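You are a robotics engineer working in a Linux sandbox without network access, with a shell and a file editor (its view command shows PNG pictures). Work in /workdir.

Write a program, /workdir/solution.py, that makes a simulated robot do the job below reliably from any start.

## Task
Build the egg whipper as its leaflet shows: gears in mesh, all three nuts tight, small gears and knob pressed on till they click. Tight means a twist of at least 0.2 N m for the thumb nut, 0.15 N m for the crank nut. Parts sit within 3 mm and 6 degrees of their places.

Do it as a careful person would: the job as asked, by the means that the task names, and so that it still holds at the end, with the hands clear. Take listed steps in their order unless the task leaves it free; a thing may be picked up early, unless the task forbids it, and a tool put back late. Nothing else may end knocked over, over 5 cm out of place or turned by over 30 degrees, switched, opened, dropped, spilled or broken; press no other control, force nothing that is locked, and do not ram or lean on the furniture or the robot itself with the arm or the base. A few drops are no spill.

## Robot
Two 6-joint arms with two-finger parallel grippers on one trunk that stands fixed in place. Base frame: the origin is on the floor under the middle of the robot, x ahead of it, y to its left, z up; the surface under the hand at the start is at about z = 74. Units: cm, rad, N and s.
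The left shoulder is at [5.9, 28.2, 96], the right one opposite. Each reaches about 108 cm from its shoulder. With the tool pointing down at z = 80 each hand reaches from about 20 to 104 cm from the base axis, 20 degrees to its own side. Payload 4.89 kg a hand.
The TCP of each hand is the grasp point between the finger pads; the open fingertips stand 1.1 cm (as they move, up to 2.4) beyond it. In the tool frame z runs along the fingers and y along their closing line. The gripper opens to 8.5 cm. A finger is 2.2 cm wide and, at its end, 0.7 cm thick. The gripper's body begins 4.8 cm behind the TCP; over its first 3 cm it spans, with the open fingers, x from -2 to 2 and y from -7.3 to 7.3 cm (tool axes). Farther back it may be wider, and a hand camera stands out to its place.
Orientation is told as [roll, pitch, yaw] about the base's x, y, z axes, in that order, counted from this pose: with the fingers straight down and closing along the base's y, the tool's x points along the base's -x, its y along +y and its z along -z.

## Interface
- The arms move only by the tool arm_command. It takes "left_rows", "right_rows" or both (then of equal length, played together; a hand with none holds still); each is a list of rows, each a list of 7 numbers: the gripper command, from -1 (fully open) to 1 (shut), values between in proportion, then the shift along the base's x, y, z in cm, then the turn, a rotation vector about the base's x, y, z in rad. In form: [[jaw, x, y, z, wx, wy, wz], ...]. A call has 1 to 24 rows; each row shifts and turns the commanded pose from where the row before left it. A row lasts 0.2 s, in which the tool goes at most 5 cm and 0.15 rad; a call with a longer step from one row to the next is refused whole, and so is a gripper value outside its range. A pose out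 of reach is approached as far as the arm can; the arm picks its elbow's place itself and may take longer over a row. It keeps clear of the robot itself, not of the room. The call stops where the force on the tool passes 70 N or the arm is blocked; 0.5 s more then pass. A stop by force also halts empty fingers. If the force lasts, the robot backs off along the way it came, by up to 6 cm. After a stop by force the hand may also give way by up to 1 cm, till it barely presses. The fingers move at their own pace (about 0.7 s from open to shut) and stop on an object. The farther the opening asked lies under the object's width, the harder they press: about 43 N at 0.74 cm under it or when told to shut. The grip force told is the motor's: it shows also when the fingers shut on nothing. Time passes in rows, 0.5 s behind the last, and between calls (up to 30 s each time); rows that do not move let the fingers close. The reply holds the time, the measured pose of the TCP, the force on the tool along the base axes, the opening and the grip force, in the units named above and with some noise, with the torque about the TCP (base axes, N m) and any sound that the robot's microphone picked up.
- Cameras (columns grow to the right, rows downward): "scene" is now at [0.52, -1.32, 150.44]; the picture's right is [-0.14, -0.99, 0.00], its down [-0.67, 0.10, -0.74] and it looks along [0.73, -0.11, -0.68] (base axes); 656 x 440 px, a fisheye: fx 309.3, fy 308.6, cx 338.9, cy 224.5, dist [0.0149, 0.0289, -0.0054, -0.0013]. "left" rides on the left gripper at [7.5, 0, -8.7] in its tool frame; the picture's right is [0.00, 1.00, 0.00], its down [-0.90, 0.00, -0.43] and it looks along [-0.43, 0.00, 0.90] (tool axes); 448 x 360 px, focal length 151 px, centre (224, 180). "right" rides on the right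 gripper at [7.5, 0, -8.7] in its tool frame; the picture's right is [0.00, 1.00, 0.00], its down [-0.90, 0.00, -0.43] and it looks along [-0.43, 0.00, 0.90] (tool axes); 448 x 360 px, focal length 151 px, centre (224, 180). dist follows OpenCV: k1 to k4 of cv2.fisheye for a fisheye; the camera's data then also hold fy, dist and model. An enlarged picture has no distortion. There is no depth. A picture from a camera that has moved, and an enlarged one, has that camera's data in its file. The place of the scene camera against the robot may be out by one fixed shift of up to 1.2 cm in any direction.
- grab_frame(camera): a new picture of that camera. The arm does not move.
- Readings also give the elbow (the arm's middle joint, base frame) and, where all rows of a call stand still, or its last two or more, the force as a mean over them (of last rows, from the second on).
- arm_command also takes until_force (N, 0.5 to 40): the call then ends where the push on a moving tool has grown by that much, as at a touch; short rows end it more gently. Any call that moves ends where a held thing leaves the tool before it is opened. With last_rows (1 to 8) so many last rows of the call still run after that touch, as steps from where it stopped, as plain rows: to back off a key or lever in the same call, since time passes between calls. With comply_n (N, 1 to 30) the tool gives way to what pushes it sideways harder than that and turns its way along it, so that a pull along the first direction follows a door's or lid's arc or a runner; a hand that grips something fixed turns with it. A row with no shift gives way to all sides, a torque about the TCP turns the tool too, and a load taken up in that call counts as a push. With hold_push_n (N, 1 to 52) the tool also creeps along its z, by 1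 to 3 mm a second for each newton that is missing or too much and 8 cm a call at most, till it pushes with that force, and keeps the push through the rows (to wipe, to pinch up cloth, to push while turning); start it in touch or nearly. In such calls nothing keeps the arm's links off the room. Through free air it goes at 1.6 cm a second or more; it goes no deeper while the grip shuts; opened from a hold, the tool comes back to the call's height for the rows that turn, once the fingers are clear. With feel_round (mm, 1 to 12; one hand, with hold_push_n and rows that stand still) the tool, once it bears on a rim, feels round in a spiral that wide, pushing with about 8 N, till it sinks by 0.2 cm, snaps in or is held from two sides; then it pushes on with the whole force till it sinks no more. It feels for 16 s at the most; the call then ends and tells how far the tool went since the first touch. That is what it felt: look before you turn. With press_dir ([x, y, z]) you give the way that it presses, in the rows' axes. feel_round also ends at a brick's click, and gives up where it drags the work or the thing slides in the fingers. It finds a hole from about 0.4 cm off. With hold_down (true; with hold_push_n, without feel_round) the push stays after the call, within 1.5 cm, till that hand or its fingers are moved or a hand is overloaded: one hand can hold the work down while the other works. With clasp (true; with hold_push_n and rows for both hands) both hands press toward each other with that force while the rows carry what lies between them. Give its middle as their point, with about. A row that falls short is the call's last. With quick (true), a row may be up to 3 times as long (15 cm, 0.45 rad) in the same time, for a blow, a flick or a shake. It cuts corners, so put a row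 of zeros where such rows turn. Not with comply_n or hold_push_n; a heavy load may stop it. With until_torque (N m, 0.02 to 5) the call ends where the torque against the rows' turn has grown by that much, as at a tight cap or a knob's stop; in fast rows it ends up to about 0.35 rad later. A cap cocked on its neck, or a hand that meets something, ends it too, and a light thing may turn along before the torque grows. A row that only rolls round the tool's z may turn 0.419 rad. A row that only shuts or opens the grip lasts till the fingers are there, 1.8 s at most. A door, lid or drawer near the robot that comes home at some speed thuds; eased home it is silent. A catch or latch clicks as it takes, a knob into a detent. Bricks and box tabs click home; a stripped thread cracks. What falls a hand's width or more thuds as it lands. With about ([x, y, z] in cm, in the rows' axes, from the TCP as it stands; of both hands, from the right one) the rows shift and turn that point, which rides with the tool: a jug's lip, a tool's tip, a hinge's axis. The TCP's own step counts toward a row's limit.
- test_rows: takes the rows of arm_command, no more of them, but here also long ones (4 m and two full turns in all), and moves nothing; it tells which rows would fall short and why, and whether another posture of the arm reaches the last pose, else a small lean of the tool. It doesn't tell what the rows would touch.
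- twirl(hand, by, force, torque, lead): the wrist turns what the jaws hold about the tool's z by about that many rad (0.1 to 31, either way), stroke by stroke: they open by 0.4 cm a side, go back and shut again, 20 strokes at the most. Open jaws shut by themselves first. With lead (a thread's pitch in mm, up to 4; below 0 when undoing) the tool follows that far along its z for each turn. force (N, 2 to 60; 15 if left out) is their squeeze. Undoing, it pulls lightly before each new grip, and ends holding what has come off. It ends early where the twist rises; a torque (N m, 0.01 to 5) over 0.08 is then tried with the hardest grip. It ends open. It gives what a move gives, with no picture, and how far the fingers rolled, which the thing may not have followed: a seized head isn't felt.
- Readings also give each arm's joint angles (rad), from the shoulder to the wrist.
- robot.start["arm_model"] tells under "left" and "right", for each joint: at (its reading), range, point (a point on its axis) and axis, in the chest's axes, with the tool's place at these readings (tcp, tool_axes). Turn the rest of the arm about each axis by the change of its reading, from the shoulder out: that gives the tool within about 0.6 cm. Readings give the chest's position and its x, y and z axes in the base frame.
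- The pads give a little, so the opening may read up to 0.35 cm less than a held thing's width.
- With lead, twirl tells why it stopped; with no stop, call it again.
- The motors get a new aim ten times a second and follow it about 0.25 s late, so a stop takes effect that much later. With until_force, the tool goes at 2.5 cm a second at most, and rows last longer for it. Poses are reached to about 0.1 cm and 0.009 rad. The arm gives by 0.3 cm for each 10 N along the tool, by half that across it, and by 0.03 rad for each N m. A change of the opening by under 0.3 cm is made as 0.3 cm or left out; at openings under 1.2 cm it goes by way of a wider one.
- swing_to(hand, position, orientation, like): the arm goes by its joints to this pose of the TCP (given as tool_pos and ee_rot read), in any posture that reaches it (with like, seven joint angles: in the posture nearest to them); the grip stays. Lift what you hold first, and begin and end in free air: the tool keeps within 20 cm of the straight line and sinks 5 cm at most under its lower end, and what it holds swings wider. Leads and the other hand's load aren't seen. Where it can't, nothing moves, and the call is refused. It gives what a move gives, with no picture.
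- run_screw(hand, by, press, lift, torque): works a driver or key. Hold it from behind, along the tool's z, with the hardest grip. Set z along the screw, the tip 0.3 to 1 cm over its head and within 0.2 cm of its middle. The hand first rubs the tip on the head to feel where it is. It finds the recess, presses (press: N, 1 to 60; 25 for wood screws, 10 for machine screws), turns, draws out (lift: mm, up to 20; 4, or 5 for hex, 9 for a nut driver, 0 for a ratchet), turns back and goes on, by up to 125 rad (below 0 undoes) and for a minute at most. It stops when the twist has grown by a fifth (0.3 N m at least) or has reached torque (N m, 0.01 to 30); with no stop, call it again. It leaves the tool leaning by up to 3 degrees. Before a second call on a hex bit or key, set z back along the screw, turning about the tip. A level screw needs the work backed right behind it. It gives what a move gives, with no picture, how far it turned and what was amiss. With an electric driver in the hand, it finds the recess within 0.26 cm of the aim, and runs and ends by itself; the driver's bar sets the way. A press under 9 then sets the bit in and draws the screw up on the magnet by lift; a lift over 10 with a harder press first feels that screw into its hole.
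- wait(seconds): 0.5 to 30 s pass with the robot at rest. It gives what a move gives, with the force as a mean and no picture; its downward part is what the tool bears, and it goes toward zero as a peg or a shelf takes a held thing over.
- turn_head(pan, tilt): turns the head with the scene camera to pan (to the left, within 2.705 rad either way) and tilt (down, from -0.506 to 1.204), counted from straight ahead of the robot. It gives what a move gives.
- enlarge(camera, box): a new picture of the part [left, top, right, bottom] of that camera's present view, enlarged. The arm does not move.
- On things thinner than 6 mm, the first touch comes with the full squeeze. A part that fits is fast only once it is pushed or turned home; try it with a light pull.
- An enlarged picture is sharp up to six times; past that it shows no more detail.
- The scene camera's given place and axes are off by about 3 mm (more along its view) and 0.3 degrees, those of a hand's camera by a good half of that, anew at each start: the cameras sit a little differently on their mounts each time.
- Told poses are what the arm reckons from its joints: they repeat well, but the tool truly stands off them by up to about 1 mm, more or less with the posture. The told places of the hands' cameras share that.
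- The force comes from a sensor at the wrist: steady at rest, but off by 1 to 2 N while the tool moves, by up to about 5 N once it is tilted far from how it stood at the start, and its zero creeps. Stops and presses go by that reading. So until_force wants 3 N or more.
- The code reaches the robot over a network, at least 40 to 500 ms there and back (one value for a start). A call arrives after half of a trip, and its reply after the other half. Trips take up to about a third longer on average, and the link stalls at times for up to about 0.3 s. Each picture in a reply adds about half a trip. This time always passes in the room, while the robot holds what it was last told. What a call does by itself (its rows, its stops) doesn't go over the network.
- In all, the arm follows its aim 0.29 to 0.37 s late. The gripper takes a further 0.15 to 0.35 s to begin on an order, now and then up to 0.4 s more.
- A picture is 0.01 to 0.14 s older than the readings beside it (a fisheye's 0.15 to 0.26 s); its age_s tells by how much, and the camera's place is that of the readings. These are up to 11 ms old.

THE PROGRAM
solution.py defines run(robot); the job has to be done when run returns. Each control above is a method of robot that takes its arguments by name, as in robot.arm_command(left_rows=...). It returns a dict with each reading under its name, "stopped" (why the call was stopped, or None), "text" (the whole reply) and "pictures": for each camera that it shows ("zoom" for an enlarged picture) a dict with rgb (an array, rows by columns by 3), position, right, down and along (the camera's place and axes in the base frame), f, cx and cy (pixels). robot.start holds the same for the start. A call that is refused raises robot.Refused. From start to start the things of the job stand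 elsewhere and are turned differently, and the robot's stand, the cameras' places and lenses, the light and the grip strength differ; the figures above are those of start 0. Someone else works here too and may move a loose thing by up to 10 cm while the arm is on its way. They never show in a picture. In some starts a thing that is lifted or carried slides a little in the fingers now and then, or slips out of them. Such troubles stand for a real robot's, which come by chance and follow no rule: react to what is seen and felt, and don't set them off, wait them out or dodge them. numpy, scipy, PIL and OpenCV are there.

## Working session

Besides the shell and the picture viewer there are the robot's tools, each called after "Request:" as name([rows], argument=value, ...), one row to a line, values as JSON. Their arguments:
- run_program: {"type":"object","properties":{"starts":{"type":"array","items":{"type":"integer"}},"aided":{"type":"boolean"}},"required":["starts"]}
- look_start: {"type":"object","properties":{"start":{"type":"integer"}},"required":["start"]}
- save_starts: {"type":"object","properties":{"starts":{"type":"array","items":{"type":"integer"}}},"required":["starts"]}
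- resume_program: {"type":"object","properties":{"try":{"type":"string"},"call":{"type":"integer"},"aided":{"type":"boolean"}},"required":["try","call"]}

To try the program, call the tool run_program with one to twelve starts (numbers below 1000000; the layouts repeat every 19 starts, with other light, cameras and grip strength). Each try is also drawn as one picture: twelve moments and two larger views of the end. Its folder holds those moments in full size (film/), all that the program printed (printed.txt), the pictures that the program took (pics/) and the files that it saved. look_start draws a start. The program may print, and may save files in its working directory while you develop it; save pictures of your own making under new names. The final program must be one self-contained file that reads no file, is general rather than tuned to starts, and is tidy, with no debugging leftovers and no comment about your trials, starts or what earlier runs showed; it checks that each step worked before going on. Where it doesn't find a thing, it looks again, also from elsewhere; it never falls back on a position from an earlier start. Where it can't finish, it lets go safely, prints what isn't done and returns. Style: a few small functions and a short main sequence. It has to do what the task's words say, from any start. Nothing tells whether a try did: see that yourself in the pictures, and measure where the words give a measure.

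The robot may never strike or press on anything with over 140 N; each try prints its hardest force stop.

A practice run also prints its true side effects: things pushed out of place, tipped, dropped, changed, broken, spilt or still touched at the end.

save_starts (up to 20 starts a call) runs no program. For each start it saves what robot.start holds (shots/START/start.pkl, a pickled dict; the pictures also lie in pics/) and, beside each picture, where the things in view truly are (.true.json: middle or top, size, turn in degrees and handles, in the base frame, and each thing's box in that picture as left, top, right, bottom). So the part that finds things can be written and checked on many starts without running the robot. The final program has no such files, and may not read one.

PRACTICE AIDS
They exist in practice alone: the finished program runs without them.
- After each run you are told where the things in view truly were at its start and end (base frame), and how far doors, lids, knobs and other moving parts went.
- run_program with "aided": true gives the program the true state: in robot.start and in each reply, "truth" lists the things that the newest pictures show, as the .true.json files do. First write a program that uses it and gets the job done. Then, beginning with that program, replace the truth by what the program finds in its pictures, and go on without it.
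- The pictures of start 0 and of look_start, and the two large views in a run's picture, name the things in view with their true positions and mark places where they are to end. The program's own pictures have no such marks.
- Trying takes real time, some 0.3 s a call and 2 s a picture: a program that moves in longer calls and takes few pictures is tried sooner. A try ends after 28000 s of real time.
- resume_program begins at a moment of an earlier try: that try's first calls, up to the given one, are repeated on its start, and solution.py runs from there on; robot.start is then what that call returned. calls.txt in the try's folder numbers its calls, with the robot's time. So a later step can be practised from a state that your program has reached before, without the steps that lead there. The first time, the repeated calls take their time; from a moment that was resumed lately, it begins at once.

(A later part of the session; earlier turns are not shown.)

```bash
cd /workdir && cat src/00_head.py src/10_geometry.py src/20_parts.py
```

```text
"""Build the egg whipper as its leaflet shows.

The parts are found in the head camera's picture. A hand camera then measures each part, first
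where it lies and again in the fingers, and measures the place where it is to go. Every seat,
click and twist is checked before the next step. Lengths are in cm, poses are 4 x 4 matrices.
"""
import itertools
import re
from contextlib import suppress
from dataclasses import dataclass, field, replace
from functools import cached_property

import cv2
import numpy as np
from numpy import array, pi
from numpy.linalg import inv, norm
from scipy.spatial.transform import Rotation

TABLE = 74.0
UP = array([0.0, 0.0, 1.0])


class Trouble(Exception):
    """A step did not work."""


class NoWay(Trouble):
    """An arm cannot get to where it is wanted."""
# ---------------------------------------------------------------- geometry

def unit(v):
    return v / (norm(v, axis=-1, keepdims=True) + 1e-9)


def wrap(angle, period=2 * pi):
    return (angle + period / 2) % period - period / 2


def pose(place=(0, 0, 0), turn=(0, 0, 0)):
    """One pose or many, from places and rotation vectors."""
    place, turn = np.broadcast_arrays(array(place, float), array(turn, float))
    out = np.zeros(place.shape[:-1] + (4, 4))
    out[..., :3, :3] = Rotation.from_rotvec(turn.reshape(-1, 3).copy()).as_matrix().reshape(place.shape + (3,))
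    out[..., :3, 3], out[..., 3, 3] = place, 1
    return out


def spin(yaw):
    return pose(turn=np.multiply.outer(yaw, UP))


def shift(x=0, y=0, z=0):
    return pose((x, y, z))


def turned(frame, vectors):
    return vectors @ np.swapaxes(frame[..., :3, :3], -1, -2)


def moved(frame, points):
    return turned(frame, points) + frame[..., None, :3, 3]


def turn_of(frame):
    return Rotation.from_matrix(frame[..., :3, :3]).as_rotvec()


def yaw_of(frame):
    return np.arctan2(frame[..., 1, 0] - frame[..., 0, 1], frame[..., 0, 0] + frame[..., 1, 1])


def nudged(frame, change):
    """The pose shifted by change[:3] and turned about its own origin by change[3:]."""
    out = pose(turn=change[..., 3:]) @ frame
    out[..., :3, 3] = frame[:3, 3] + change[..., :3]
    return out


def grid(*axes):
    return np.stack(np.meshgrid(*axes, indexing="ij"), -1).reshape(-1, len(axes))


def block(half_x, half_y, bottom, top, x=0.0, y=0.0, corner=0.0):
    """An upright box with rounded corners."""
    return [x, y, half_x, half_y, corner, bottom, top]


def drum(radius, bottom, top, x=0.0, y=0.0):
    return block(radius, radius, bottom, top, x, y, radius)


def distance(points, blocks):
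    """Signed distance from points to the nearest of the blocks."""
    x, y, half_x, half_y, corner, bottom, top = array(blocks, "f4").T
    points = points.astype("f4")
    dx = abs(points[..., :1] - x) - half_x + corner
    dy = abs(points[..., 1:2] - y) - half_y + corner
    flat = np.hypot(dx.clip(0), dy.clip(0)) + np.maximum(dx, dy).clip(max=0) - corner
    tall = np.maximum(bottom - points[..., 2:], points[..., 2:] - top)
    return (np.hypot(flat.clip(0), tall.clip(0)) + np.maximum(flat, tall).clip(max=0)).min(-1)


# An edge is a row: point (3), direction (3), the side from which it shows (3), and, for the
# outline of a round flank, how far it stands off the point as seen from the camera (1).

def ring(radius, z, x=0.0, y=0.0, side=0, count=36, lid=0):
    angle = np.arange(count) * 2 * pi / count
    out = np.c_[np.cos(angle), np.sin(angle), 0 * angle]
    return np.c_[radius * out + [x, y, z], np.cross(UP, out), side * out + lid * UP, 0 * angle]


def line(start, end, count, side=0):
    start, end = array(start, float), array(end, float)
    along, share = unit(end - start), (np.arange(count)[:, None] + 0.5) / count
    return np.c_[start + share * (end - start), np.tile([*along, *(side * np.cross(along, UP)), 0], (count, 1))]


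def flank(radius, bottom, top_radius, top, x=0.0, y=0.0, count=5):
    axis = line((x, y, bottom), (x, y, top), count)[:, :9]
    radii = np.linspace(radius, top_radius, 2 * count + 1)[1::2]
    return np.r_[np.c_[axis, radii], np.c_[axis, -radii]]


def lathed(*corners):
    """All the edges of a round body, from the radius and height of each corner of its outline."""
    flanks = [flank(*low, *high, count=int(2 + 2 * (high[1] - low[1]))) for low, high in zip(corners, corners[1:]) if high[1] > low[1]]
    return np.vstack(flanks + [ring(radius, z, count=int(20 + 10 * radius)) for radius, z in corners])


def frame_edges(half_x, half_y, z, x=0.0, y=0.0, corner=0.0, side=0, counts=(12, 8)):
    """The outline of a rounded rectangle."""
    rows = []
    for quarter in range(4):
        a, b = (half_y, half_x) if quarter % 2 else (half_x, half_y)
        piece = [line((corner - a, -b, z), (a - corner, -b, z), counts[quarter % 2], side)]
        if corner:
            piece.append(ring(corner, z, a - corner, b - corner, side, 16)[1:4])
        rows.append(placed(shift(x, y) @ spin(quarter * pi / 2), np.vstack(piece)))
    return np.vstack(rows)


def teeth(count, root, tip, z, lid=0):
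    tooth = np.r_[line((root, -0.2, z), (tip - 0.3, -0.19, z), 2), line((root, 0.2, z), (tip - 0.3, 0.19, z), 2),
                  line((tip, -0.1, z), (tip, 0.1, z), 1)]
    tooth[:, 8] = lid
    return np.vstack(placed(spin(np.arange(count) * 2 * pi / count), tooth))


def placed(frame, edges):
    stand_off = np.broadcast_to(edges[:, 9:], frame.shape[:-2] + (len(edges), 1))
    return np.concatenate([moved(frame, edges[:, :3]), turned(frame, edges[:, 3:6]),
                           turned(frame, edges[:, 6:9]), stand_off], -1)
# ---------------------------------------------------------------- the parts

ACROSS = (0, pi)
STEEP = (0, -0.3, 0.3, -0.55, 0.55, -0.68, 0.68, -0.85, 0.85, -1.07, 1.07)


@dataclass
class Grip:
    """How the fingers take a thing, in its own frame."""
    point: tuple                 # the middle between the pads
    width: float
    below: float                 # how far the fingertips reach below that point
    yaws: tuple = tuple(np.arange(24) * pi / 12)
    pitches: tuple = (0, -0.2, 0.2, -0.35, 0.35, -0.5, 0.5)
    lean: float = 0.0            # the slope of the faces that the pads lie on
    asides: tuple = (0.45,)      # how far off the pads' middle line the point may lie, toward their lower edge
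    short: float = 0.0           # how far short of its seat it is when the fingertips meet the host


@dataclass(eq=False)
class Kind:
    """What a sort of thing looks like, in its own frame: z up, the origin in its underside."""
    name: str
    blocks: list                 # its solid body
    edges: list
    spots: dict                  # colour name: points that show this colour
    period: float = 0.0          # the range of turns about z that look different; 0 if round
    rests: list = field(default_factory=lambda: [shift()])
    lean: float = 0.0            # how far it may lean where it lies
    step: float = 0.0            # how finely the table is searched for it; by its size if 0
    grip: Grip = None

    def __post_init__(self):
        self.edges = np.vstack(self.edges)
        self.spots = {colour: np.vstack(rows)[:, :3] for colour, rows in self.spots.items()}
        self.height = max(b[6] for b in self.blocks)
        self.radius = max(np.hypot(abs(b[0]) + b[2] - b[4], abs(b[1]) + b[3] - b[4]) + b[4] for b in self.blocks)
        self.step = self.step or np.clip(self.radius / 10, 0.3, 2.0)
        self.middle = next(iter(self.spots.values())).mean(0)
        self.span = norm(self.edges[:, :3] - self.middle, axis=1).max()


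POSTS = [(-8.2, 0.0), (8.2, 0.0)]
BEATER_HOLES = [(-2.1, -2.0), (2.1, -2.0)]
SHAFT, FUNNEL_HOLE, CRANK_PIN = (-3.55, 3.41), (3.5, 3.0), (5.55, 0.0)

BASE = Kind(
    "base",
    [block(10.5, 7.2, 0, 1.6, corner=3), *(drum(0.8, 1.6, 9.2, *at) for at in POSTS),
     *(drum(0.4, 9.2, 14.4, *at) for at in POSTS)],
    [frame_edges(10.52, 7.22, 1.32, corner=3), ring(6.06, 2.28), ring(5.79, 2.28),
     frame_edges(3, 0.6, 1.38, y=-7.82, counts=(8, 2))[:10],
     *(rows for at in POSTS for rows in (ring(0.3, 14.4, *at, count=20), ring(0.4, 14.3, *at, count=20), ring(0.8, 9.2, *at, count=16),
                                         flank(0.4, 9.6, 0.4, 12.8, *at), flank(0.8, 3, 0.8, 9, *at)))],
    {"red": [frame_edges(9.7, 6.5, 1.6, corner=3, counts=(3, 1))[::2], ring(3, 1.6, count=4)],
     "orange": [line((-3, -8.0, 1.38), (3, -8.0, 1.38), 4)]}, 2 * pi)
BOWL = Kind(
    "bowl", [drum(5.5, 0, 0.2), *(drum(0.7, 0, 7.5, *at) for at in ring(5.7, 0, count=20)[:, :2])],
    [ring(6.31, 7.66, count=60), ring(6.17, 7.66, count=60), ring(5.43, 0.35, count=30)],
    {"glass": [ring(3.5, 0.3, count=8), ring(6.18, 7.55, count=12)]},
    grip=Grip((0, 6.0, 6.6), 0.3, 1.0, pitches=(0,), lean=-0.09))
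DECK = Kind(
    "deck",
    [block(9.7, 6.6, 0, 0.5, corner=3), block(3, 0.27, 0.5, 2.5, y=-6.13), drum(0.45, 0.5, 2.1, *SHAFT)],
    [frame_edges(9.7, 6.6, 0.5, corner=3), ring(0.85, 0.5, *FUNNEL_HOLE, count=20),
     frame_edges(3, 0.27, 2.5, y=-6.13, counts=(6, 1)), *(ring(0.455, 0.5, *at, count=16) for at in POSTS),
     *(ring(1.54, 0.5, *at, count=24) for at in BEATER_HOLES)],
    {"white": [frame_edges(8.9, 5.2, 0.5, corner=2, counts=(3, 2))[::2], ring(0.8, 0.5, y=2, count=2)],
     "orange": [line((-3, -6.13, 2.3), (3, -6.13, 2.3), 3)]}, 2 * pi,
    [shift(z=0.7)], lean=0.1, grip=Grip((0, -6.13, 1.7), 0.54, 0.9, ACROSS, (0,)))
BRIDGE = Kind(
    "bridge", [block(9.7, 2.87, 0, 0.8, y=1.865, corner=1.2)],
    [frame_edges(9.7, 2.87, 0.8, y=1.865, corner=1.2, counts=(16, 5)), ring(0.925, 0.8, *SHAFT, count=24),
     ring(0.85, 0.8, *FUNNEL_HOLE, count=24), *(ring(0.5, 0.8, *at, count=20) for at in POSTS)],
    {"slate": [frame_edges(9.0, 2.2, 0.8, y=1.865, counts=(5, 1))]}, 2 * pi, [shift(z=1.0)], lean=0.05,
    grip=Grip((0, 1.865, 0.5), 5.74, 1.0, ACROSS, (0,)))
BEATER = Kind(
    "beater", [drum(1.2, 0, 5.9), drum(1.48, 5.9, 6.5), drum(1.78, 6.5, 7.3), drum(0.39, 7.3, 8.5)],
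    [ring(1.78, 7.3, count=48), ring(1.78, 6.5, side=1), ring(0.29, 8.55, count=12), flank(0.39, 7.4, 0.39, 8.3, count=3)],
    {"ivory": [ring(1.2, 7.3, count=8)]}, rests=[shift(), shift(z=0.8)],
    grip=Grip((0, 0, 7.0), 3.56, 1.3, short=0.75))
SMALL_GEAR = Kind(
    "small gear", [drum(2.3, 0, 0.5), drum(1.62, 0, 1.0), drum(0.87, 1.0, 1.6)],
    [ring(0.87, 1.6), ring(0.42, 1.6, count=24), teeth(12, 1.75, 2.38, 0.6)],
    {"blue": [ring(1.3, 1.0, count=8)]}, pi / 6, grip=Grip((0, 0, 1.4), 1.74, 0.3, pitches=(0, -0.2, 0.2, -0.3, 0.3)))
LARGE_GEAR = Kind(
    "large gear", [drum(3.7, 0, 0.8), drum(3.03, 0, 1.6), drum(1.1, 1.6, 2.2), drum(0.8, 2.2, 7.0),
                   drum(0.5, 7.0, 7.9), drum(0.3, 7.9, 9.07)],
    [ring(3.02, 1.7, count=40), ring(0.7, 7.04, count=20), flank(0.8, 2.5, 0.8, 6.8, count=8),
     ring(0.2, 9.08, count=24), ring(0.3, 8.98, side=-1, lid=0.2, count=24), flank(0.3, 8.1, 0.3, 8.9, count=3),
     teeth(20, 3.15, 3.78, 1.0, lid=1)],
    {"orange": [ring(2.2, 1.6, count=10)]}, pi / 10, grip=Grip((0, 0, 5.8), 1.6, 1.2))
SQUARE_END = np.vstack([frame_edges(0.45, 0.45, z, side=side, counts=(6, 6)) for z, side in ((7.04, 1), (7.8, 0))])
SLEEVE = Kind(
    "sleeve", [drum(0.88, 0, 2.7)],
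    [ring(0.88, 2.7), ring(0.45, 2.7, count=24), flank(0.9, 0.2, 0.9, 2.5), ring(0.88, 0, side=1, count=20)],
    {"grey": [ring(0.66, 2.7, count=4), line((0, 0, 0.2), (0, 0, 1.6), 3)]}, grip=Grip((0, 0, 2.1), 1.8, 0.8))
THUMB_NUT = Kind(
    "thumb nut", [drum(1.37, 0.45, 1.5), drum(0.9, 0, 0.45)],
    [ring(1.36, 1.5), ring(0.42, 1.5, count=24), ring(1.37, 0.48, side=1, count=24)],
    {"brass": [ring(0.9, 1.5, count=6)], "dark": [ring(0.1, 1.4, count=2)]}, grip=Grip((0, 0, 1.0), 2.76, 0.6))
CRANK = Kind(
    "crank", [block(3.72, 0.98, 0, 1.0, x=2.72), drum(0.4, 1.0, 2.45, *CRANK_PIN)],
    [frame_edges(3.72, 0.98, 1.0, x=2.72, counts=(12, 5)), frame_edges(0.49, 0.49, 1.0, counts=(5, 5)),
     ring(0.27, 2.45, *CRANK_PIN, count=16), flank(0.4, 1.1, 0.4, 2.3, *CRANK_PIN, count=3)],
    {"silver": [line((0.8, 0, 1), (5, 0, 1), 5)]}, 2 * pi, grip=Grip((2.4, 0, 0.7), 1.96, 0.5, ACROSS))
CRANK_NUT = Kind(
    "crank nut", [drum(1.21, 0.44, 1.16), drum(0.8, 0, 1.56)],
    [ring(1.21, 1.16, side=-1), ring(1.22, 0.44, side=1), flank(1.22, 0.5, 1.22, 1.1, count=2), ring(0.8, 1.56, count=16)],
    {"black": [ring(0.7, 1.2, count=6)]}, grip=Grip((0, 0, 0.85), 2.44, 0.6))
KNOB = Kind(
    "knob", [drum(1.14, 0, 3.0), drum(0.7, 3.0, 3.25)],
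    [flank(1.15, 0.1, 1.15, 1.45), flank(1.16, 1.6, 1.3, 2.36, count=4), flank(1.3, 2.4, 1.15, 2.98, count=4),
     flank(1.1, 3.03, 0.62, 3.28, count=3), ring(1.15, 0, side=1, count=28), ring(1.15, 0, lid=-1, count=20),
     ring(1.15, 1.55, side=1, count=16), ring(1.3, 2.38, side=-1, lid=0.2, count=24), ring(1.14, 3.0, side=1, count=16),
     ring(1.14, 3.0, lid=1, count=12), ring(0.42, 0, lid=-1, count=12)],
    {"brown": [line((0, 0, 0.2), (0, 0, 3.2), 5)]}, rests=[pose((-1.7, 0, 1.15), (0, pi / 2 - 0.06, 0)), shift()], step=0.4,
    grip=Grip((0, 0, 2.3), 2.6, 1.9, pitches=STEEP))
FUNNEL = Kind(
    "funnel", [drum(0.7, 0, 4.4), drum(1.6, 4.9, 5.5), drum(2.68, 5.6, 6.68)],
    [ring(2.7, 6.68, count=48), ring(2.43, 6.68, count=48), ring(2.66, 5.6, side=1), flank(0.7, 0.1, 0.7, 3.0)],
    {"green": [ring(1.7, 6.3, count=8)]}, rests=[shift(), shift(z=2.8)], grip=Grip((0, 0, 6.2), 5.4, 1.1))
STRAINER = Kind(
    "strainer", [drum(2.69, 0.9, 1.83), drum(2.2, 0, 0.9)],
    [ring(2.71, 1.83, count=48), ring(2.43, 1.83, count=48), ring(2.68, 0.89, side=1)],
    {"yellow": [ring(2.57, 1.8, count=8), ring(0.6, 1.0, count=3)]}, grip=Grip((0, 0, 1.5), 5.4, 1.25, short=0.65))

LEAFLET = Kind(
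    "leaflet", [block(7.9 - 0.6 * step, 21, 0, 2.2 * step + 1.3, x=7.7 + 0.6 * step) for step in range(12)],
    [line((0, -21, 0.2), (0, 21, 0.2), 16), line((14.5, -21, 26.5), (14.5, 21, 26.5), 16),
     *(line((0, y, 0.2), (14.5, y, 26.5), 12) for y in (-21, 21))],
    {"paper": [*(line((1, y, 2), (14, y, 25.6), 4) for y in (-19.5, 0, 19.5)), line((0.5, -20, 1), (0.5, 20, 1), 6)],
     "wood": [line((-1.2, -20, 0), (-1.2, 20, 0), 8)]}, pi / 3)
RACK = Kind(
    "rack", [block(10.15, 2.5, 6.3, 7.3), *(block(0.6, 2.2, 0, 6.3, x) for x in (-9.15, 9.15)),
             *(block(0.8, 4.1, 0, 0.9, x) for x in (-9.15, 9.15))],
    [frame_edges(10.15, 2.5, 7.3, counts=(10, 4)), ring(1.68, 7.3, -5.85, count=12), ring(1.68, 7.3, count=12),
     ring(1.02, 7.3, 6.3, count=10), *(frame_edges(0.8, 4.1, 0.6, x, counts=(1, 3)) for x in (-9.15, 9.15))],
    {"wood": [frame_edges(9.5, 2.1, 7.3, counts=(3, 1))],
     "brown": [line((x, -2, 0.5), (x, -2, 4), 3) for x in (-9.15, 9.15)]
     + [line((x, 2, 0.5), (x, 2, 4), 3) for x in (-9.15, 9.15)]}, pi / 3, [spin(-pi / 2), spin(pi / 2)], step=0.7)
EGGS = list(itertools.product((-5.9, 0, 5.9), (-2.93, 2.93)))
EGG_TRAY = Kind(
    "egg tray", [block(9.6, 6.4, 0, 2.6), block(8.2, 5.2, 2.6, 7.0, corner=2.2)],
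    [rows for at in EGGS for rows in (flank(1.8, 3.4, 2.2, 4.4, *at, count=2), flank(2.2, 4.4, 1.8, 5.8, *at, count=2),
                                      ring(2.0, 5.3, *at, side=-1, count=10))],
    {"paper": [ring(1.2, 5.0, *at, count=3) for at in EGGS]}, pi)

WOOD = (0.32, -0.44)             # the hue of the table in a warm light
TINT_NOISE = array([0.15, 0.06, 0.06], "f4")
# Lowest and highest brightness, red over green and blue over green: logarithms, taken against the table.
COLOURS = {
    "red": [(-0.7, 0.2, 0.1), (0.1, 0.8, 0.3)], "orange": [(-0.6, 0.12, -0.55), (0.15, 0.5, 0.03)],
    "yellow": [(-0.9, -0.2, -1.1), (0.4, 0.15, -0.25)], "green": [(-1.2, -0.75, -0.35), (-0.3, -0.42, -0.05)],
    "blue": [(-0.9, -0.7, 0.48), (0.0, -0.33, 0.8)], "brown": [(-0.9, 0.04, -0.3), (-0.15, 0.22, -0.04)],
    "white": [(0.2, -0.25, 0.18), (0.7, -0.14, 0.3)], "silver": [(-0.2, -0.25, 0.2), (0.7, -0.13, 0.34)],
    "grey": [(-0.7, -0.25, 0.19), (0.2, -0.12, 0.32)], "slate": [(-0.85, -0.24, 0.2), (-0.3, -0.13, 0.33)],
    "black": [(-1.7, -0.24, 0.2), (-0.5, -0.13, 0.33)], "glass": [(-0.1, -0.22, 0.1), (0.5, -0.08, 0.28)],
    "ivory": [(-0.3, -0.25, 0.16), (0.7, -0.12, 0.3)],
    "bare": [(-0.15, -0.04, -0.05), (0.2, 0.04, 0.06)],
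    "brass": [(-0.9, -0.22, -1.1), (0.6, 0.15, 0.15)], "dark": [(-3.0, -0.4, -1.2), (-0.6, 0.5, 0.4)],
    "paper": [(-0.6, -0.22, 0.15), (0.5, -0.08, 0.3)], "wood": [(-0.8, -0.05, -0.1), (0.3, 0.1, 0.08)]}

PLATES = [BRIDGE, DECK, BASE]


def resting(edges, point, turn):
    """The pose in which a body with these edges lies on the table, turned so and with the point over the origin."""
    frame = turn @ pose(-array(point))
    return shift(z=-moved(frame, edges[:, :3])[:, 2].min()) @ frame


def tumbled(kind, edges, radius, z, *tilts, spots=None):
    """A round kind as it looks from all sides, also resting at these tilts, and gripped where it has this radius."""
    return replace(kind, edges=edges, spots=spots or {next(iter(kind.spots)): ring(0.6 * radius, z, count=8)},
                   rests=kind.rests + [resting(np.vstack(edges), (0, 0, z), pose(turn=(0, tilt, 0))) for tilt in tilts],
                   grip=Grip((0, 0, z), 2 * radius, 1.3, tuple(np.arange(12) * pi / 6), STEEP, asides=(0.45, -0.45)))


def tumbled_crank():
    """The crank as it looks from all sides; it is turned over by its ends."""
    edges = np.r_[CRANK.edges, placed(shift(z=-1), CRANK.edges[CRANK.edges[:, 2] == 1])]
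    turns = [*pose(turn=(0, pi / 2, 0)) @ spin([pi / 2, -pi / 2]), pose(turn=(0, pi + 0.226, 0))]
    return replace(CRANK, edges=edges, spots={"silver": line((0.8, 0, 0.5), (5, 0, 0.5), 5)},
                   rests=CRANK.rests + [resting(edges, (2.72, 0, 0.5), turn) for turn in turns],
                   grip=Grip((2.72, 0, 0.5), 7.44, 1.3, (pi / 2, -pi / 2), STEEP, asides=(0.45, -0.45)))


# What a part is looked for as, once it has been dropped.
TUMBLED = {kind.name: kind for kind in (
    replace(DECK, lean=0.2), replace(BRIDGE, lean=0.2), tumbled_crank(),
    tumbled(BEATER, [lathed((1.2, 5.3), (1.48, 5.85), (1.48, 6.5), (1.78, 6.5), (1.78, 7.3), (0.39, 7.3), (0.39, 8.4)),
                     flank(0.22, 4.0, 0.22, 5.2, count=3)], 1.78, 6.9, 1.47),
    tumbled(SMALL_GEAR, [lathed((0.45, 0), (1.62, 0), (1.62, 1.0), (0.87, 1.0), (0.87, 1.6), (0.42, 1.6)),
                         teeth(12, 1.75, 2.38, 0.25)], 2.36, 0.25, 1.25, pi),
    tumbled(LARGE_GEAR, [LARGE_GEAR.edges, ring(3.02, 0, lid=-1), ring(0.52, 0, lid=-1, count=16)], 0.8, 4.8, 1.95,
            spots={"orange": ring(2.2, 0.8, count=10)}),
    tumbled(SLEEVE, [lathed((0.45, 0), (0.88, 0), (0.88, 2.7), (0.45, 2.7))], 0.9, 1.35, pi / 2),
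    tumbled(THUMB_NUT, [lathed((0.5, 0), (0.78, 0), (0.78, 0.45), (1.35, 0.45), (1.36, 1.5), (0.42, 1.5))], 1.38, 0.9, pi / 2, pi),
    tumbled(CRANK_NUT, [lathed((0.38, 0), (0.7, 0), (0.7, 0.44), (1.21, 0.44), (1.21, 1.16), (0.8, 1.56))], 1.22, 0.8, pi / 2, pi),
    tumbled(FUNNEL, [lathed((0.45, 0.1), (0.7, 0.5), (0.72, 4.25), (2.68, 5.55), (2.7, 6.68), (2.43, 6.68))], 2.7, 6.15, pi / 2, 1.2, pi),
    tumbled(STRAINER, [lathed((1.5, 0), (2.38, 0.89), (2.68, 0.89), (2.71, 1.83), (2.43, 1.83))], 2.7, 1.3, pi / 2, pi))}

SEARCH_ORDER = [RACK, BEATER, BEATER, BASE, DECK, BRIDGE, LARGE_GEAR, SMALL_GEAR, SMALL_GEAR, FUNNEL, BOWL, LEAFLET, EGG_TRAY,
                STRAINER, CRANK, THUMB_NUT, THUMB_NUT, SLEEVE, SLEEVE, CRANK_NUT, KNOB]
UPRIGHT = {kind.name: kind for kind in SEARCH_ORDER}
LEAST_SCORE = {LARGE_GEAR: 0.2, BEATER: 0.65, CRANK: 0.5, THUMB_NUT: 0.6, SLEEVE: 0.5, CRANK_NUT: 0.55, RACK: 0.2}
```

```bash
cd /workdir && cat src/30_vision.py src/40_arm.py
```

```text
# ---------------------------------------------------------------- vision

class View:
    """A pinhole picture with its camera; for a hand's camera also the tool's pose and the camera's true seat."""

    def __init__(self, picture, tool=shift(), mount=shift(), gripper=()):
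        self.rgb = cv2.GaussianBlur(picture["rgb"].astype("f4"), (0, 0), 0.8)
        self.tool, self.gripper = tool, [(gripper, tool)] if gripper else []
        correction = tool @ mount @ inv(tool)
        self.eye = moved(correction, array([picture["position"]]))[0].astype("f4")
        self.axes = unit(turned(correction, array([picture["right"], picture["down"], picture["along"]]))).astype("f4")
        self.focal, self.centre = float(picture["f"]), array([picture["cx"], picture["cy"]], "f4") - 0.5
        self.open = np.ones(self.rgb.shape[:2], "f4")
        self.cache = {}

    def project(self, points):
        seen = (points - self.eye) @ self.axes.T
        return self.centre + self.focal * seen[..., :2] / seen[..., 2:].clip(0.5)

    def shows(self, pixels):
        return (pixels > 3).all(-1) & (pixels < array(self.rgb.shape[1::-1]) - 4).all(-1)

    def scale(self, point):
        """Pixels to the centimetre at this point."""
        return self.focal / max((point - self.eye) @ self.axes[2], 1.0)

    def outline(self, edges):
        """Where edges lie in the picture, their normals there, and whether they face the camera."""
        back = unit(self.eye - edges[..., :3])
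        aside = np.cross(edges[..., 3:6], back)
        points = edges[..., :3] + edges[..., 9:] * unit(aside)
        pixels = self.project(points)
        along = unit(self.project(points + 0.02 * edges[..., 3:6]) - pixels)
        faces = ((edges[..., 6:9] * back).sum(-1) >= 0) & (norm(aside, axis=-1) > 0.2)
        return pixels, along[..., ::-1] * array([-1, 1], "f4"), faces & self.shows(pixels)

    @cached_property
    def tints(self):
        return against_table(self)

    def likeness(self, colour):
        """How like this colour each pixel is, from 0 to 1."""
        if colour not in self.cache:
            off = (self.tints - self.tints.clip(*array(COLOURS[colour], "f4"))) / TINT_NOISE
            self.cache[colour] = np.exp(-0.5 * (off * off).sum(2)) * self.open
        return self.cache[colour]

    def changed_since(self, before):
        """Where the picture differs from an earlier one of the same view, with a wide margin."""
        change = cv2.GaussianBlur(self.tints - cv2.resize(before.tints, self.open.shape[::-1]), (0, 0), 3)
        return cv2.dilate((norm(change / TINT_NOISE, axis=2) > 2.5).astype("f4"), np.ones((71, 71)))

    def limit(self, mask):
        """Look only where the mask is 1."""
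        self.open[:] = mask
        self.cache = {key: value for key, value in self.cache.items() if key not in COLOURS}

    def cover(self, blocks, frame):
        """Rule out the part of the picture where a known body shows."""
        for x, y, half_x, half_y, corner, bottom, top in blocks:
            rims = [frame_edges(half_x + 0.4, half_y + 0.4, z, x, y, corner + 0.4)[:, :3] for z in (bottom, top)]
            hull = cv2.convexHull(self.project(moved(frame, np.vstack(rims))).clip(-9999, 9999).astype("i4"))
            self.limit(cv2.fillConvexPoly(self.open, hull, 0))

    def grain(self, blur):
        """How strong an edge is at each pixel, and its direction as a doubled angle."""
        blur = 2.0 ** round(np.log2(max(blur, 1)))
        if "grain" not in self.cache:
            dx, dy = cv2.Sobel(self.rgb, -1, 1, 0), cv2.Sobel(self.rgb, -1, 0, 1)
            xx, yy, xy = (dx * dx).sum(2), (dy * dy).sum(2), (dx * dy).sum(2)
            faint = (0.3 * self.rgb.mean(2) + 12) ** 2
            self.cache["grain"] = np.dstack([xx - yy, 2 * xy]) / (xx + yy + faint)[..., None]
        if blur not in self.cache:
            self.cache[blur] = cv2.GaussianBlur(self.cache["grain"], (0, 0), blur) * float(np.hypot(1, blur / 2))
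        return self.cache[blur]


def sample(image, pixels):
    flat = pixels.reshape(-1, 2).astype("f4")
    padded = np.r_[flat, np.zeros((-len(flat) % 1024, 2), "f4")].reshape(-1, 1024, 2)
    values = cv2.remap(image, padded, None, cv2.INTER_LINEAR)
    return values.reshape(-1, *image.shape[2:])[:len(flat)].reshape(pixels.shape[:-1] + image.shape[2:])


def mosaic(pictures, focal=1200.0):
    """One evenly exposed picture from overlapping enlargements of the same view."""
    corners = array([(array([[0, 0], p["rgb"].shape[1::-1]]) - [p["cx"], p["cy"]]) * focal / p["f"] for p in pictures])
    low = corners.min((0, 1))
    size = (corners.max((0, 1)) - low).astype(int)
    canvas = np.zeros((size[1], size[0], 3), "f4")
    for picture, corner in zip(pictures, corners):
        zoom = focal / picture["f"]
        left, top = corner[0] - low + (zoom - 1) / 2
        solid = np.dstack([picture["rgb"] + 1.0, np.ones(picture["rgb"].shape[:2])]).astype("f4")
        layer = cv2.warpAffine(solid, array([[zoom, 0, left], [0, zoom, top]]), tuple(size))
        new, old = layer[..., 3] > 0.999, canvas[..., 0] > 0
        gain = np.median(canvas[new & old] / layer[new & old, :3], 0) if (new & old).any() else 1
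        canvas[new & ~old] = gain * layer[new & ~old, :3]
    return dict(pictures[0], rgb=canvas, f=focal, cx=-low[0], cy=-low[1])


def tint(rgb):
    light = np.log(rgb + 8)
    return np.stack([light.mean(-1), light[..., 0] - light[..., 1], light[..., 2] - light[..., 1]], -1)


def against_table(view):
    """Each pixel's tint less that of the bare table around it."""
    tints = tint(view.rgb)
    small = cv2.resize(tints, None, fx=1 / 8, fy=1 / 8, interpolation=cv2.INTER_AREA)
    hues = thinned(small.reshape(-1, 3), 500)[:, 1:]
    votes = (norm(hues[:, None] - hues, axis=2) < 0.06).sum(1) * np.exp(-norm(hues - WOOD, axis=1) / 0.12)
    table = np.median(small[norm(small[..., 1:] - hues[votes.argmax()], axis=2) < 0.11], 0)
    bare = ((abs(small - table) < (0.7, 0.1, 0.12)).all(2) * 1.0)[..., None]
    blur = 0.4 * view.focal / (view.eye[2] - TABLE)
    near = cv2.GaussianBlur(np.dstack([bare * small, bare]), (0, 0), blur)
    ground = (near[..., :3] + 0.01 * table) / (near[..., 3:] + 0.01)
    return tints - cv2.resize(ground.astype("f4"), tints.shape[1::-1])


def colour_score(view, kind, frame, places):
    """How well the picture's colours bear out the pose when it is shifted by each of the places."""
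    def shown(colour, points):
        return sample(view.likeness(colour), view.project((points + places[..., None, :]).astype("f4")))

    (colour, spots), *others = kind.spots.items()
    around = moved(frame, kind.middle[None]) + ring(kind.span + 2.0, 0, count=8)[:, :3]
    score = shown(colour, moved(frame, spots)).mean(-1)
    if colour not in ("wood", "brass"):
        score = score * (1.3 - shown(colour, around).mean(-1)).clip(max=1)
    if colour == "brown":
        score = score * (0.5 + 0.5 * shown("bare", around * [1, 1, 0] + TABLE * UP).mean(-1))
    for colour, spots in others:
        score = score * (0.5 + 0.5 * shown(colour, moved(frame, spots)).mean(-1))
    return score


def agreement(grain, normal):
    return grain[..., 0] * (normal[..., 0] ** 2 - normal[..., 1] ** 2) + grain[..., 1] * 2 * normal.prod(-1)


def edge_score(view, edges, poses, step):
    """How well the picture's edges bear out each of the poses, if these lie about a step apart."""
    pixels, normal, shown = view.outline(placed(poses.astype("f4"), edges.astype("f4")))
    agree = agreement(sample(view.grain(0.5 * step * view.scale(poses[0, :3, 3])), pixels), normal)
    return (agree * shown * sample(view.open, pixels)).sum(-1) / np.maximum(shown.sum(-1), 0.5 * len(edges))


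def thinned(rows, count):
    return rows[np.unique(np.linspace(0, len(rows) - 1, count).astype(int))]


def climb(rate, spread, size, draws=120, finest=0.06):
    """The best-rated small change of a pose, with its rating; spread says how far to look in each of six ways."""
    dice, change = np.random.default_rng(0), np.zeros(6)
    while True:
        step = max(spread[:3].max(), 0.6 * size * spread[3:].max()) / 2
        changes = change + np.r_[np.zeros((1, 6)), dice.uniform(-1, 1, (draws, 6)) * spread]
        rates = rate(changes, step)
        change, spread = changes[rates.argmax()], 0.6 * spread
        if step < finest:
            return rates.max(), change


def table_extent(view):
    """The lowest and highest x and y of the wooden top that the arms can work on."""
    xs, ys = np.arange(27, 130, 0.5), np.arange(-58, 70, 0.5)
    wood = sample(view.likeness("wood"), view.project(grid(xs, ys, [TABLE]))).reshape(len(xs), -1) > 0.5
    far = xs[np.argmax((wood[:, ys < 44].mean(1) < 0.2) & (xs > 98) | (xs == xs[-1]))]
    return array([[xs[0], ys[0]], [far, ys[wood[xs < far].mean(0) > 0.65].max()]])


def distinct(rated, count, apart):
    """The best of the rated poses, leaving out those that nearly repeat a better one."""
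    rates, poses = array([rate for rate, _ in rated]), array([frame for _, frame in rated])
    kept = []
    while len(kept) < count and (rates > 0).any():
        best = rates.argmax()
        kept.append(rated[best])
        rates[(norm(poses[:, :3, 3] - poses[best, :3, 3], axis=1) < apart)
              & (norm(poses[:, :3, :3] - poses[best, :3, :3], axis=(1, 2)) < 1.0)] = 0
    return kept


def candidates(view, kind, area, count=6, rests=None):
    """Where on the table things of this kind seem to lie: (score, pose), the likeliest first."""
    step, size = kind.step, kind.span
    places = grid(*(np.arange(low, high, step) for low, high in area.T), [TABLE])
    places = places[view.shows(view.project(places + kind.middle * UP))]
    seeds = []
    for rest in rests or kind.rests:
        period = kind.period if abs(rest[2, 2]) > 0.7 else 2 * pi
        yaws = np.arange(-period / 2, period / 2, 1.5 * step / size) if period else [0.0]
        for frame in spin(yaws) @ rest:
            colours = colour_score(view, kind, frame, places)
            best = np.argsort(-colours)[:max(2500, 40000 // len(yaws))]
            best = best[colours[best] > 0.3]
            if len(best):
                poses = pose(places[best]) @ frame
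                rates = colours[best] * (0.15 + edge_score(view, thinned(kind.edges, 48), poses, step))
                seeds += [(rates[i], poses[i]) for i in np.argsort(-rates)[:400]]
    edges = thinned(kind.edges, 100)

    def improved(frame, spread, *effort):
        def rate(changes, step):
            poses = nudged(frame, changes)
            return colour_score(view, kind, poses, np.zeros(3)) * (0.15 + edge_score(view, edges, poses, step))

        score, change = climb(rate, spread, size, *effort)
        return score, nudged(frame, change)

    spread = array([step, step, 8 * kind.lean, kind.lean, kind.lean, step / size])
    seeds = [improved(frame, spread, 24, step / 4) for _, frame in distinct(seeds, 6 * count, 2.5 * step)]
    return distinct([improved(frame, spread / 2) for _, frame in distinct(seeds, count, 2.5 * step)], count, 2.5 * step)


def in_sight(eyes, points, bodies):
    """Whether the points can be seen from the eyes past the bodies, which are (blocks, pose) pairs."""
    back = eyes[..., None, :] - points
    starts, free = points + 0.25 * unit(back), np.ones(back.shape[:-1], bool)
    for blocks, frame in bodies:
        start, way = moved(inv(frame), starts), turned(inv(frame), 0.9 * back) + 1e-9
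        for one in blocks:
            enter, leave = np.sort((array(one[5:]) - start[..., 2:]) / way[..., 2:]).clip(0, 1).T
            nearest = (((one[:2] - start[..., :2]) * way[..., :2]).sum(-1) / (way[..., :2] ** 2).sum(-1)).T
            shares = [enter + part * (leave - enter) for part in (0.15, 0.5, 0.85)] + [nearest.clip(enter, leave)]
            inside = distance(start + array([share.T for share in shares])[..., None] * way, [one]).min(0)
            free &= inside > -0.02
    return free


def nearest_edges(view, pixels, normal, window):
    """For each pixel, how far along its normal the likeliest edge lies, and that edge's strength."""
    offsets = np.arange(-2 * window - 1.5, 2 * window + 1.6, 0.5)
    across = pixels[:, None] + offsets[:, None] * normal[:, None]
    profile = sum(sample(view.rgb, across + k * normal[:, None, ::-1] * [1, -1]) for k in (-1.2, 0, 1.2)) / 3
    slope, offsets = norm(profile[:, 2:] - profile[:, :-2], axis=2), offsets[2:-2]
    before, peak, after = slope[:, :-2], slope[:, 1:-1], slope[:, 2:]
    merit = ((peak >= before) & (peak > after) & (peak > 2.5)) * np.sqrt(peak) * np.exp(-0.5 * (offsets / window) ** 2)
    best = np.arange(len(pixels)), merit.argmax(1)
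    between = 0.25 * (before - after)[best] / np.minimum(before - 2 * peak + after, -1e-6)[best]
    return offsets[best[1]] + between.clip(-0.5, 0.5), peak[best] * (merit[best] > 0)


def fit(views, edges, where, x, spread, window=0.08):
    """Fit the numbers x so that edges[i] at the pose where(x, views[i]) lie on the edges in that view."""
    spread = np.maximum(spread, 1e-5)
    for shrink in (1, 0.7, 0.5, 0.4, 0.3, 0.3):
        slopes, gaps, weights, widths = [], [], [], []
        for view, rows in zip(views, edges):
            frames = array([where(x + change, view) for change in np.r_[[0 * x], 1e-3 * np.eye(len(x))]])
            pixels, normal, shown = view.outline(placed(frames, rows))
            pixels, normal = pixels[:, shown[0]], normal[0, shown[0]]
            if len(normal):
                width = max(1.5, shrink * window * view.scale(moved(frames[0], rows[shown[0], :3]).mean(0)))
                gap, strength = nearest_edges(view, pixels[0], normal, width)
                slopes += list(((pixels[1:] - pixels[0]) * normal).sum(-1).T / 1e-3)
                gaps, weights, widths = [*gaps, *gap], [*weights, *(strength / 12).clip(max=1)], widths + [width] * len(gap)
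        if len(gaps) < 12:
            break
        slopes, gaps, weights, widths, step = array(slopes), array(gaps), array(weights), array(widths), 0 * x
        for _ in range(6):
            trust = 0.3 * weights / (1 + ((gaps - slopes @ step) / (0.5 * widths)) ** 2) ** 2 * 1.5 / widths
            step = np.linalg.solve(slopes.T @ (slopes * trust[:, None]) + np.diag(spread ** -2),
                                   slopes.T @ (trust * gaps) - x / spread ** 2)
        x = x + step
    return x


def borne_out(view, edges, frame):
    """The share of the edges that the picture shows where the pose puts them."""
    pixels, normal, shown = view.outline(placed(frame, edges))
    if not shown.any():
        return 0.0
    width = max(1.5, 0.06 * view.scale(moved(frame, edges[shown, :3]).mean(0)))
    pixels, normal = pixels[shown], normal[shown]
    gap, strength = nearest_edges(view, pixels, normal, width)
    runs_along = agreement(sample(view.grain(1), pixels + gap[:, None] * normal), normal) > 0.03
    return ((abs(gap) < width) & (strength > 0) & runs_along).sum() / max(shown.sum(), 12)


def visible(view, edges, frame, bodies):
    """Those of a thing's edges that neither the bodies nor the gripper hide in this view."""
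    rows = placed(frame, edges)
    points = rows[:, :3] + 1.1 * rows[:, 9:] * unit(np.cross(rows[:, 3:6], view.eye - rows[:, :3]))
    return edges[in_sight(view.eye, points, bodies + view.gripper)]


def refine(views, kind, frame, spread, bodies, search=None, axes=shift(), above=-1.0):
    """A thing's exact pose, and how well the least favourable view bears it out.

    The given pose is trusted to the spread, which counts along and about the axes. The thing's
    edges above the given height are looked for as far off as the search.
    """
    def at(x):
        return nudged(frame, turned(axes, x.reshape(-1, 3)).reshape(x.shape))

    def seen(there):
        return [visible(view, kind.edges[kind.edges[:, 2] > above], there, bodies + [(kind.blocks, there)]) for view in views]

    def rate(xs, step):
        return sum(edge_score(view, thinned(some, 150), at(xs), step) for view, some in zip(views, rows) if len(some))

    rows, spread = seen(frame), array(spread, float)
    if not any(len(some) for some in rows):
        return frame, 0.0
    _, x = climb(rate, spread if search is None else array(search, float), kind.span, 200, 0.03)
    rows = seen(at(x))
    x = fit(views, rows, lambda x, view: at(x), x, spread)
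    return at(x), min(borne_out(view, some, at(x)) for view, some in zip(views, rows))
# ---------------------------------------------------------------- the arms

DOWN = pose(turn=(0, pi, 0))
CAMERA = array([7.5, 0.0, -8.66])
CAMERA_SEAT = pose(CAMERA, (0, -0.4447, 0)) @ spin(pi / 2)
WIDE_OPEN = 8.5


def fingertip(opening):
    """How far the fingertips stand beyond the TCP."""
    return np.interp(opening, [0, 1.2, 2.5, 4.2, 6.4, 8.5], [2.39, 2.43, 2.40, 2.22, 1.78, 1.08])


def finger_blocks(opening):
    tip, half = fingertip(opening), opening / 2
    links = min(4.0, 7.3 - half) / 2
    return [one for side in (-1, 1) for one in (
        block(1.1, 0.42, tip - 3.7, tip, y=side * (half + 0.42)),
        block(1.6, 1.1, tip - 5.8, tip - 3.4, y=side * (half + 1.4)),
        block(2.0, links, tip - 8.0, tip - 5.6, y=side * (half + links)))]


def balls(blocks):
    """Balls that fill the blocks: rows of x, y, z, radius."""
    rows = []
    for x, y, half_x, half_y, corner, bottom, top in blocks:
        halves = array([half_x, half_y, (top - bottom) / 2])
        radius = min(halves.min(), 4.0) if corner == 0 else min(max(halves.min(), corner / 3), 4.0)
        inner = (halves - radius).clip(0)
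        centres = grid(*(np.linspace(-h, h, int(np.ceil(1.3 * h / max(radius, 0.5))) + 1) for h in inner))
        rows.append(np.c_[centres + [x, y, (top + bottom) / 2], np.full(len(centres), radius)])
    return np.vstack(rows)


def gripper_balls(opening):
    return balls(finger_blocks(opening) + [
        block(2.0, 6.0 + 0.16 * opening, -10, -5.6), drum(3.9, -26, -8),
        block(3.0, 1.4, -11.5, -8.0, x=6.3), block(1.6, 2.0, -12, -8.2, x=-4.1)])


class Arm:
    """One arm with its gripper and camera."""

    def __init__(self, robot, side):
        self.robot, self.side, self.sign = robot, side, 1 if side == "left" else -1
        self.shoulder = array([6.0, 42.0 * self.sign, 96.0])
        self.rest = shift(38, 53 * self.sign, 112) @ DOWN
        self.mount, self.jaw = shift(), -1.0
        self.load, self.hold = None, None    # the thing in the fingers, and its pose in the tool's frame
        self.source = None                   # where that thing was taken from
        self.drift = shift()                 # from the pose in the readings to the steadier one in the pictures
        self.sounds = []
        self.read(robot.start)
        self.aim = self.tool

    def read(self, reply):
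        turn = Rotation.from_euler("xyz", reply[self.side + "_ee_rot"]).as_rotvec()
        self.tool = self.drift @ pose(reply[self.side + "_tool_pos"], turn) @ DOWN
        self.opening, self.force = reply[self.side + "_opening"], array(reply[self.side + "_contact_force"])
        self.moment = array(reply[self.side + "_moment"])
        self.sounds.append(reply.get("heard"))
        return reply

    def wrist(self, tools):
        """The wrist's middle, the axis across the arm's plane, and the axis of the fifth joint."""
        middle = tools[..., :3, 3] - 24.2 * tools[..., :3, 2]
        out = (middle - self.shoulder)[..., :2]
        swing = np.arctan2(out[..., 1], out[..., 0]) + self.sign * np.arcsin(13.6 / norm(out, axis=-1).clip(14))
        across = spin(swing)[..., :3, 1]
        return middle, across, np.cross(tools[..., :3, 2], across)

    def roll(self, tools):
        """The last joint's angle."""
        fifth = self.wrist(tools)[2]
        return np.arctan2((tools[..., :3, 1] * fifth).sum(-1), -(tools[..., :3, 0] * fifth).sum(-1))

    def unrolled(self, tool):
        """The pose, turned about its own z until the last joint stands in the middle of its range."""
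        return tool @ spin(-self.roll(tool))

    def reaches(self, tools, slack=0.0):
        """Whether the arm can take the poses; with a slack of 1 the limits are stretched as far as they go."""
        middle, across, fifth = self.wrist(tools)
        stretch = norm(middle - 10 * unit(fifth) + 13.6 * self.sign * across - self.shoulder, axis=-1)
        off_trunk = middle[..., 0] - 22.5 + (self.sign * middle[..., 1]).clip(-28, 18) / 3
        margins = [2 * (80.7 - stretch), stretch - 18.5, off_trunk, 20 * (norm(fifth, axis=-1) - 0.4), 12 * (2.9 - abs(self.roll(tools)))]
        return np.min(margins, 0) > -slack

    def body(self, tools, opening):
        """Balls that stand for the gripper and the wrist: their centres and their radii."""
        hand = gripper_balls(opening)
        middle, across, fifth = self.wrist(tools)
        joints = [middle - back * unit(fifth) + aside * self.sign * across
                  for back, aside in ((-2, 0), (4, 0), (10, 0), (10, 7), (10, 14))]
        return np.concatenate([moved(tools, hand[:, :3]), np.stack(joints, -2)], -2), np.r_[hand[:, 3], [5.0] * 5]

    def between(self, start, end, step=4.0):
        """Poses that lead to the end pose on a straight line, the last joint keeping within its range."""
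        rolls = self.roll(array([start, end]))
        count = int(1 + norm((end - start)[:3, 3]) / step)
        while True:
            share = np.arange(count + 1) / count
            poses = start + share[:, None, None] * (end - start)
            z = poses[:, :3, 2] = unit(poses[:, :3, 2])
            back, roll = -unit(self.wrist(poses)[2]), (rolls[0] + share * (rolls[1] - rolls[0]))[:, None]
            poses[:, :3, 0] = np.cos(roll) * back + np.sin(roll) * np.cross(z, back)
            poses[:, :3, 1] = np.cross(z, poses[:, :3, 0])
            sharpest = norm(turn_of(poses[1:] @ inv(poses[:-1])), axis=1).max() / 0.14
            if sharpest < 1 or count > 200:
                return poses[1:]
            count = int(count * min(sharpest, 3)) + 1

    def follow(self, poses, **options):
        """Play the poses, one a row. Returns the reply; only a stop that the options ask for is no trouble."""
        for first in range(0, len(poses), 24):
            path = np.r_[[self.aim], poses[first:first + 24]]
            rows = np.c_[np.full(len(path) - 1, self.jaw), np.diff(path[:, :3, 3], axis=0), turn_of(path[1:] @ inv(path[:-1]))]
            reply = self.read(self.robot.arm_command(**{self.side + "_rows": rows.tolist()}, **options))
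            self.aim = self.tool if reply["stopped"] or "hold_push_n" in options or "comply_n" in options else path[-1]
            if reply["stopped"]:
                if not options:
                    raise Trouble(f"the {self.side} arm stopped: {reply['stopped']}")
                break
        if "out of reach" in reply["text"] and norm(self.aim - self.tool) > 0.4:
            self.aim = self.tool
            raise NoWay(f"the {self.side} arm falls short")
        return reply

    def slide(self, way, step=2.0, **options):
        count = int(1 + norm(way) / step)
        return self.follow(pose(np.outer(np.arange(1, count + 1) / count, way)) @ self.aim, **options)

    def move(self, goal, step=4.0, **options):
        return self.follow(self.between(self.aim, goal, step), **options)

    def lift(self, height, step=2.0, **options):
        return self.slide(height * UP, step, **options)

    def open_to(self, opening):
        self.jaw = float(np.clip(1 - 2 * opening / WIDE_OPEN, -1, 1))
        return self.follow([self.aim])

    def twirl(self, angle, **options):
        reply = self.read(self.robot.twirl(hand=self.side, by=float(angle), **options))
        self.aim, self.jaw = self.tool, 1 - 2 * self.opening / WIDE_OPEN
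        return reply

    def holds(self):
        """Whether the fingers stand as far apart as their load is wide."""
        width = self.load.kind.grip.width if self.load else np.inf
        return abs(self.opening - width + 0.1) < 0.45 and self.opening > 0.3 * width

    def overreach(self):
        """How much farther down its load the fingertips reach than they are meant to."""
        grip, tips = self.load.kind.grip, grid((-1.1, 1.1), [0], [fingertip(self.opening)])
        return grip.point[2] - grip.below - moved(inv(self.hold), tips)[:, 2].min()

    def short(self):
        """How far short of its seat the load is when the fingertips meet the host."""
        return max(self.load.kind.grip.short + self.overreach(), 0) if self.load.kind.grip.short else 0

    def look(self, point, radius):
        """An enlarged picture of what lies within the radius of the point."""
        seen = moved(inv(self.tool @ CAMERA_SEAT), point[None])[0]
        middle = (array([224, 180]) + 151.3 * seen[:2] / max(seen[2], 1)).clip(20, [428, 340])
        half = max(30, 160 * radius / max(seen[2], 1)) * array([1.24, 1])
        box = np.r_[middle - half, middle + half].clip(0, [448, 360, 448, 360])
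        picture = self.robot.enlarge(camera=self.side, box=[int(edge) for edge in box])["pictures"]["zoom"]
        axes = Rotation.from_matrix(np.c_[picture["right"], picture["down"], picture["along"]])
        tool = pose(picture["position"], axes.as_rotvec()) @ inv(CAMERA_SEAT)
        self.drift = pose((tool - self.tool)[:3, 3]) @ self.drift
        self.aim = self.tool = tool
        return View(picture, tool, self.mount, finger_blocks(self.opening))
```

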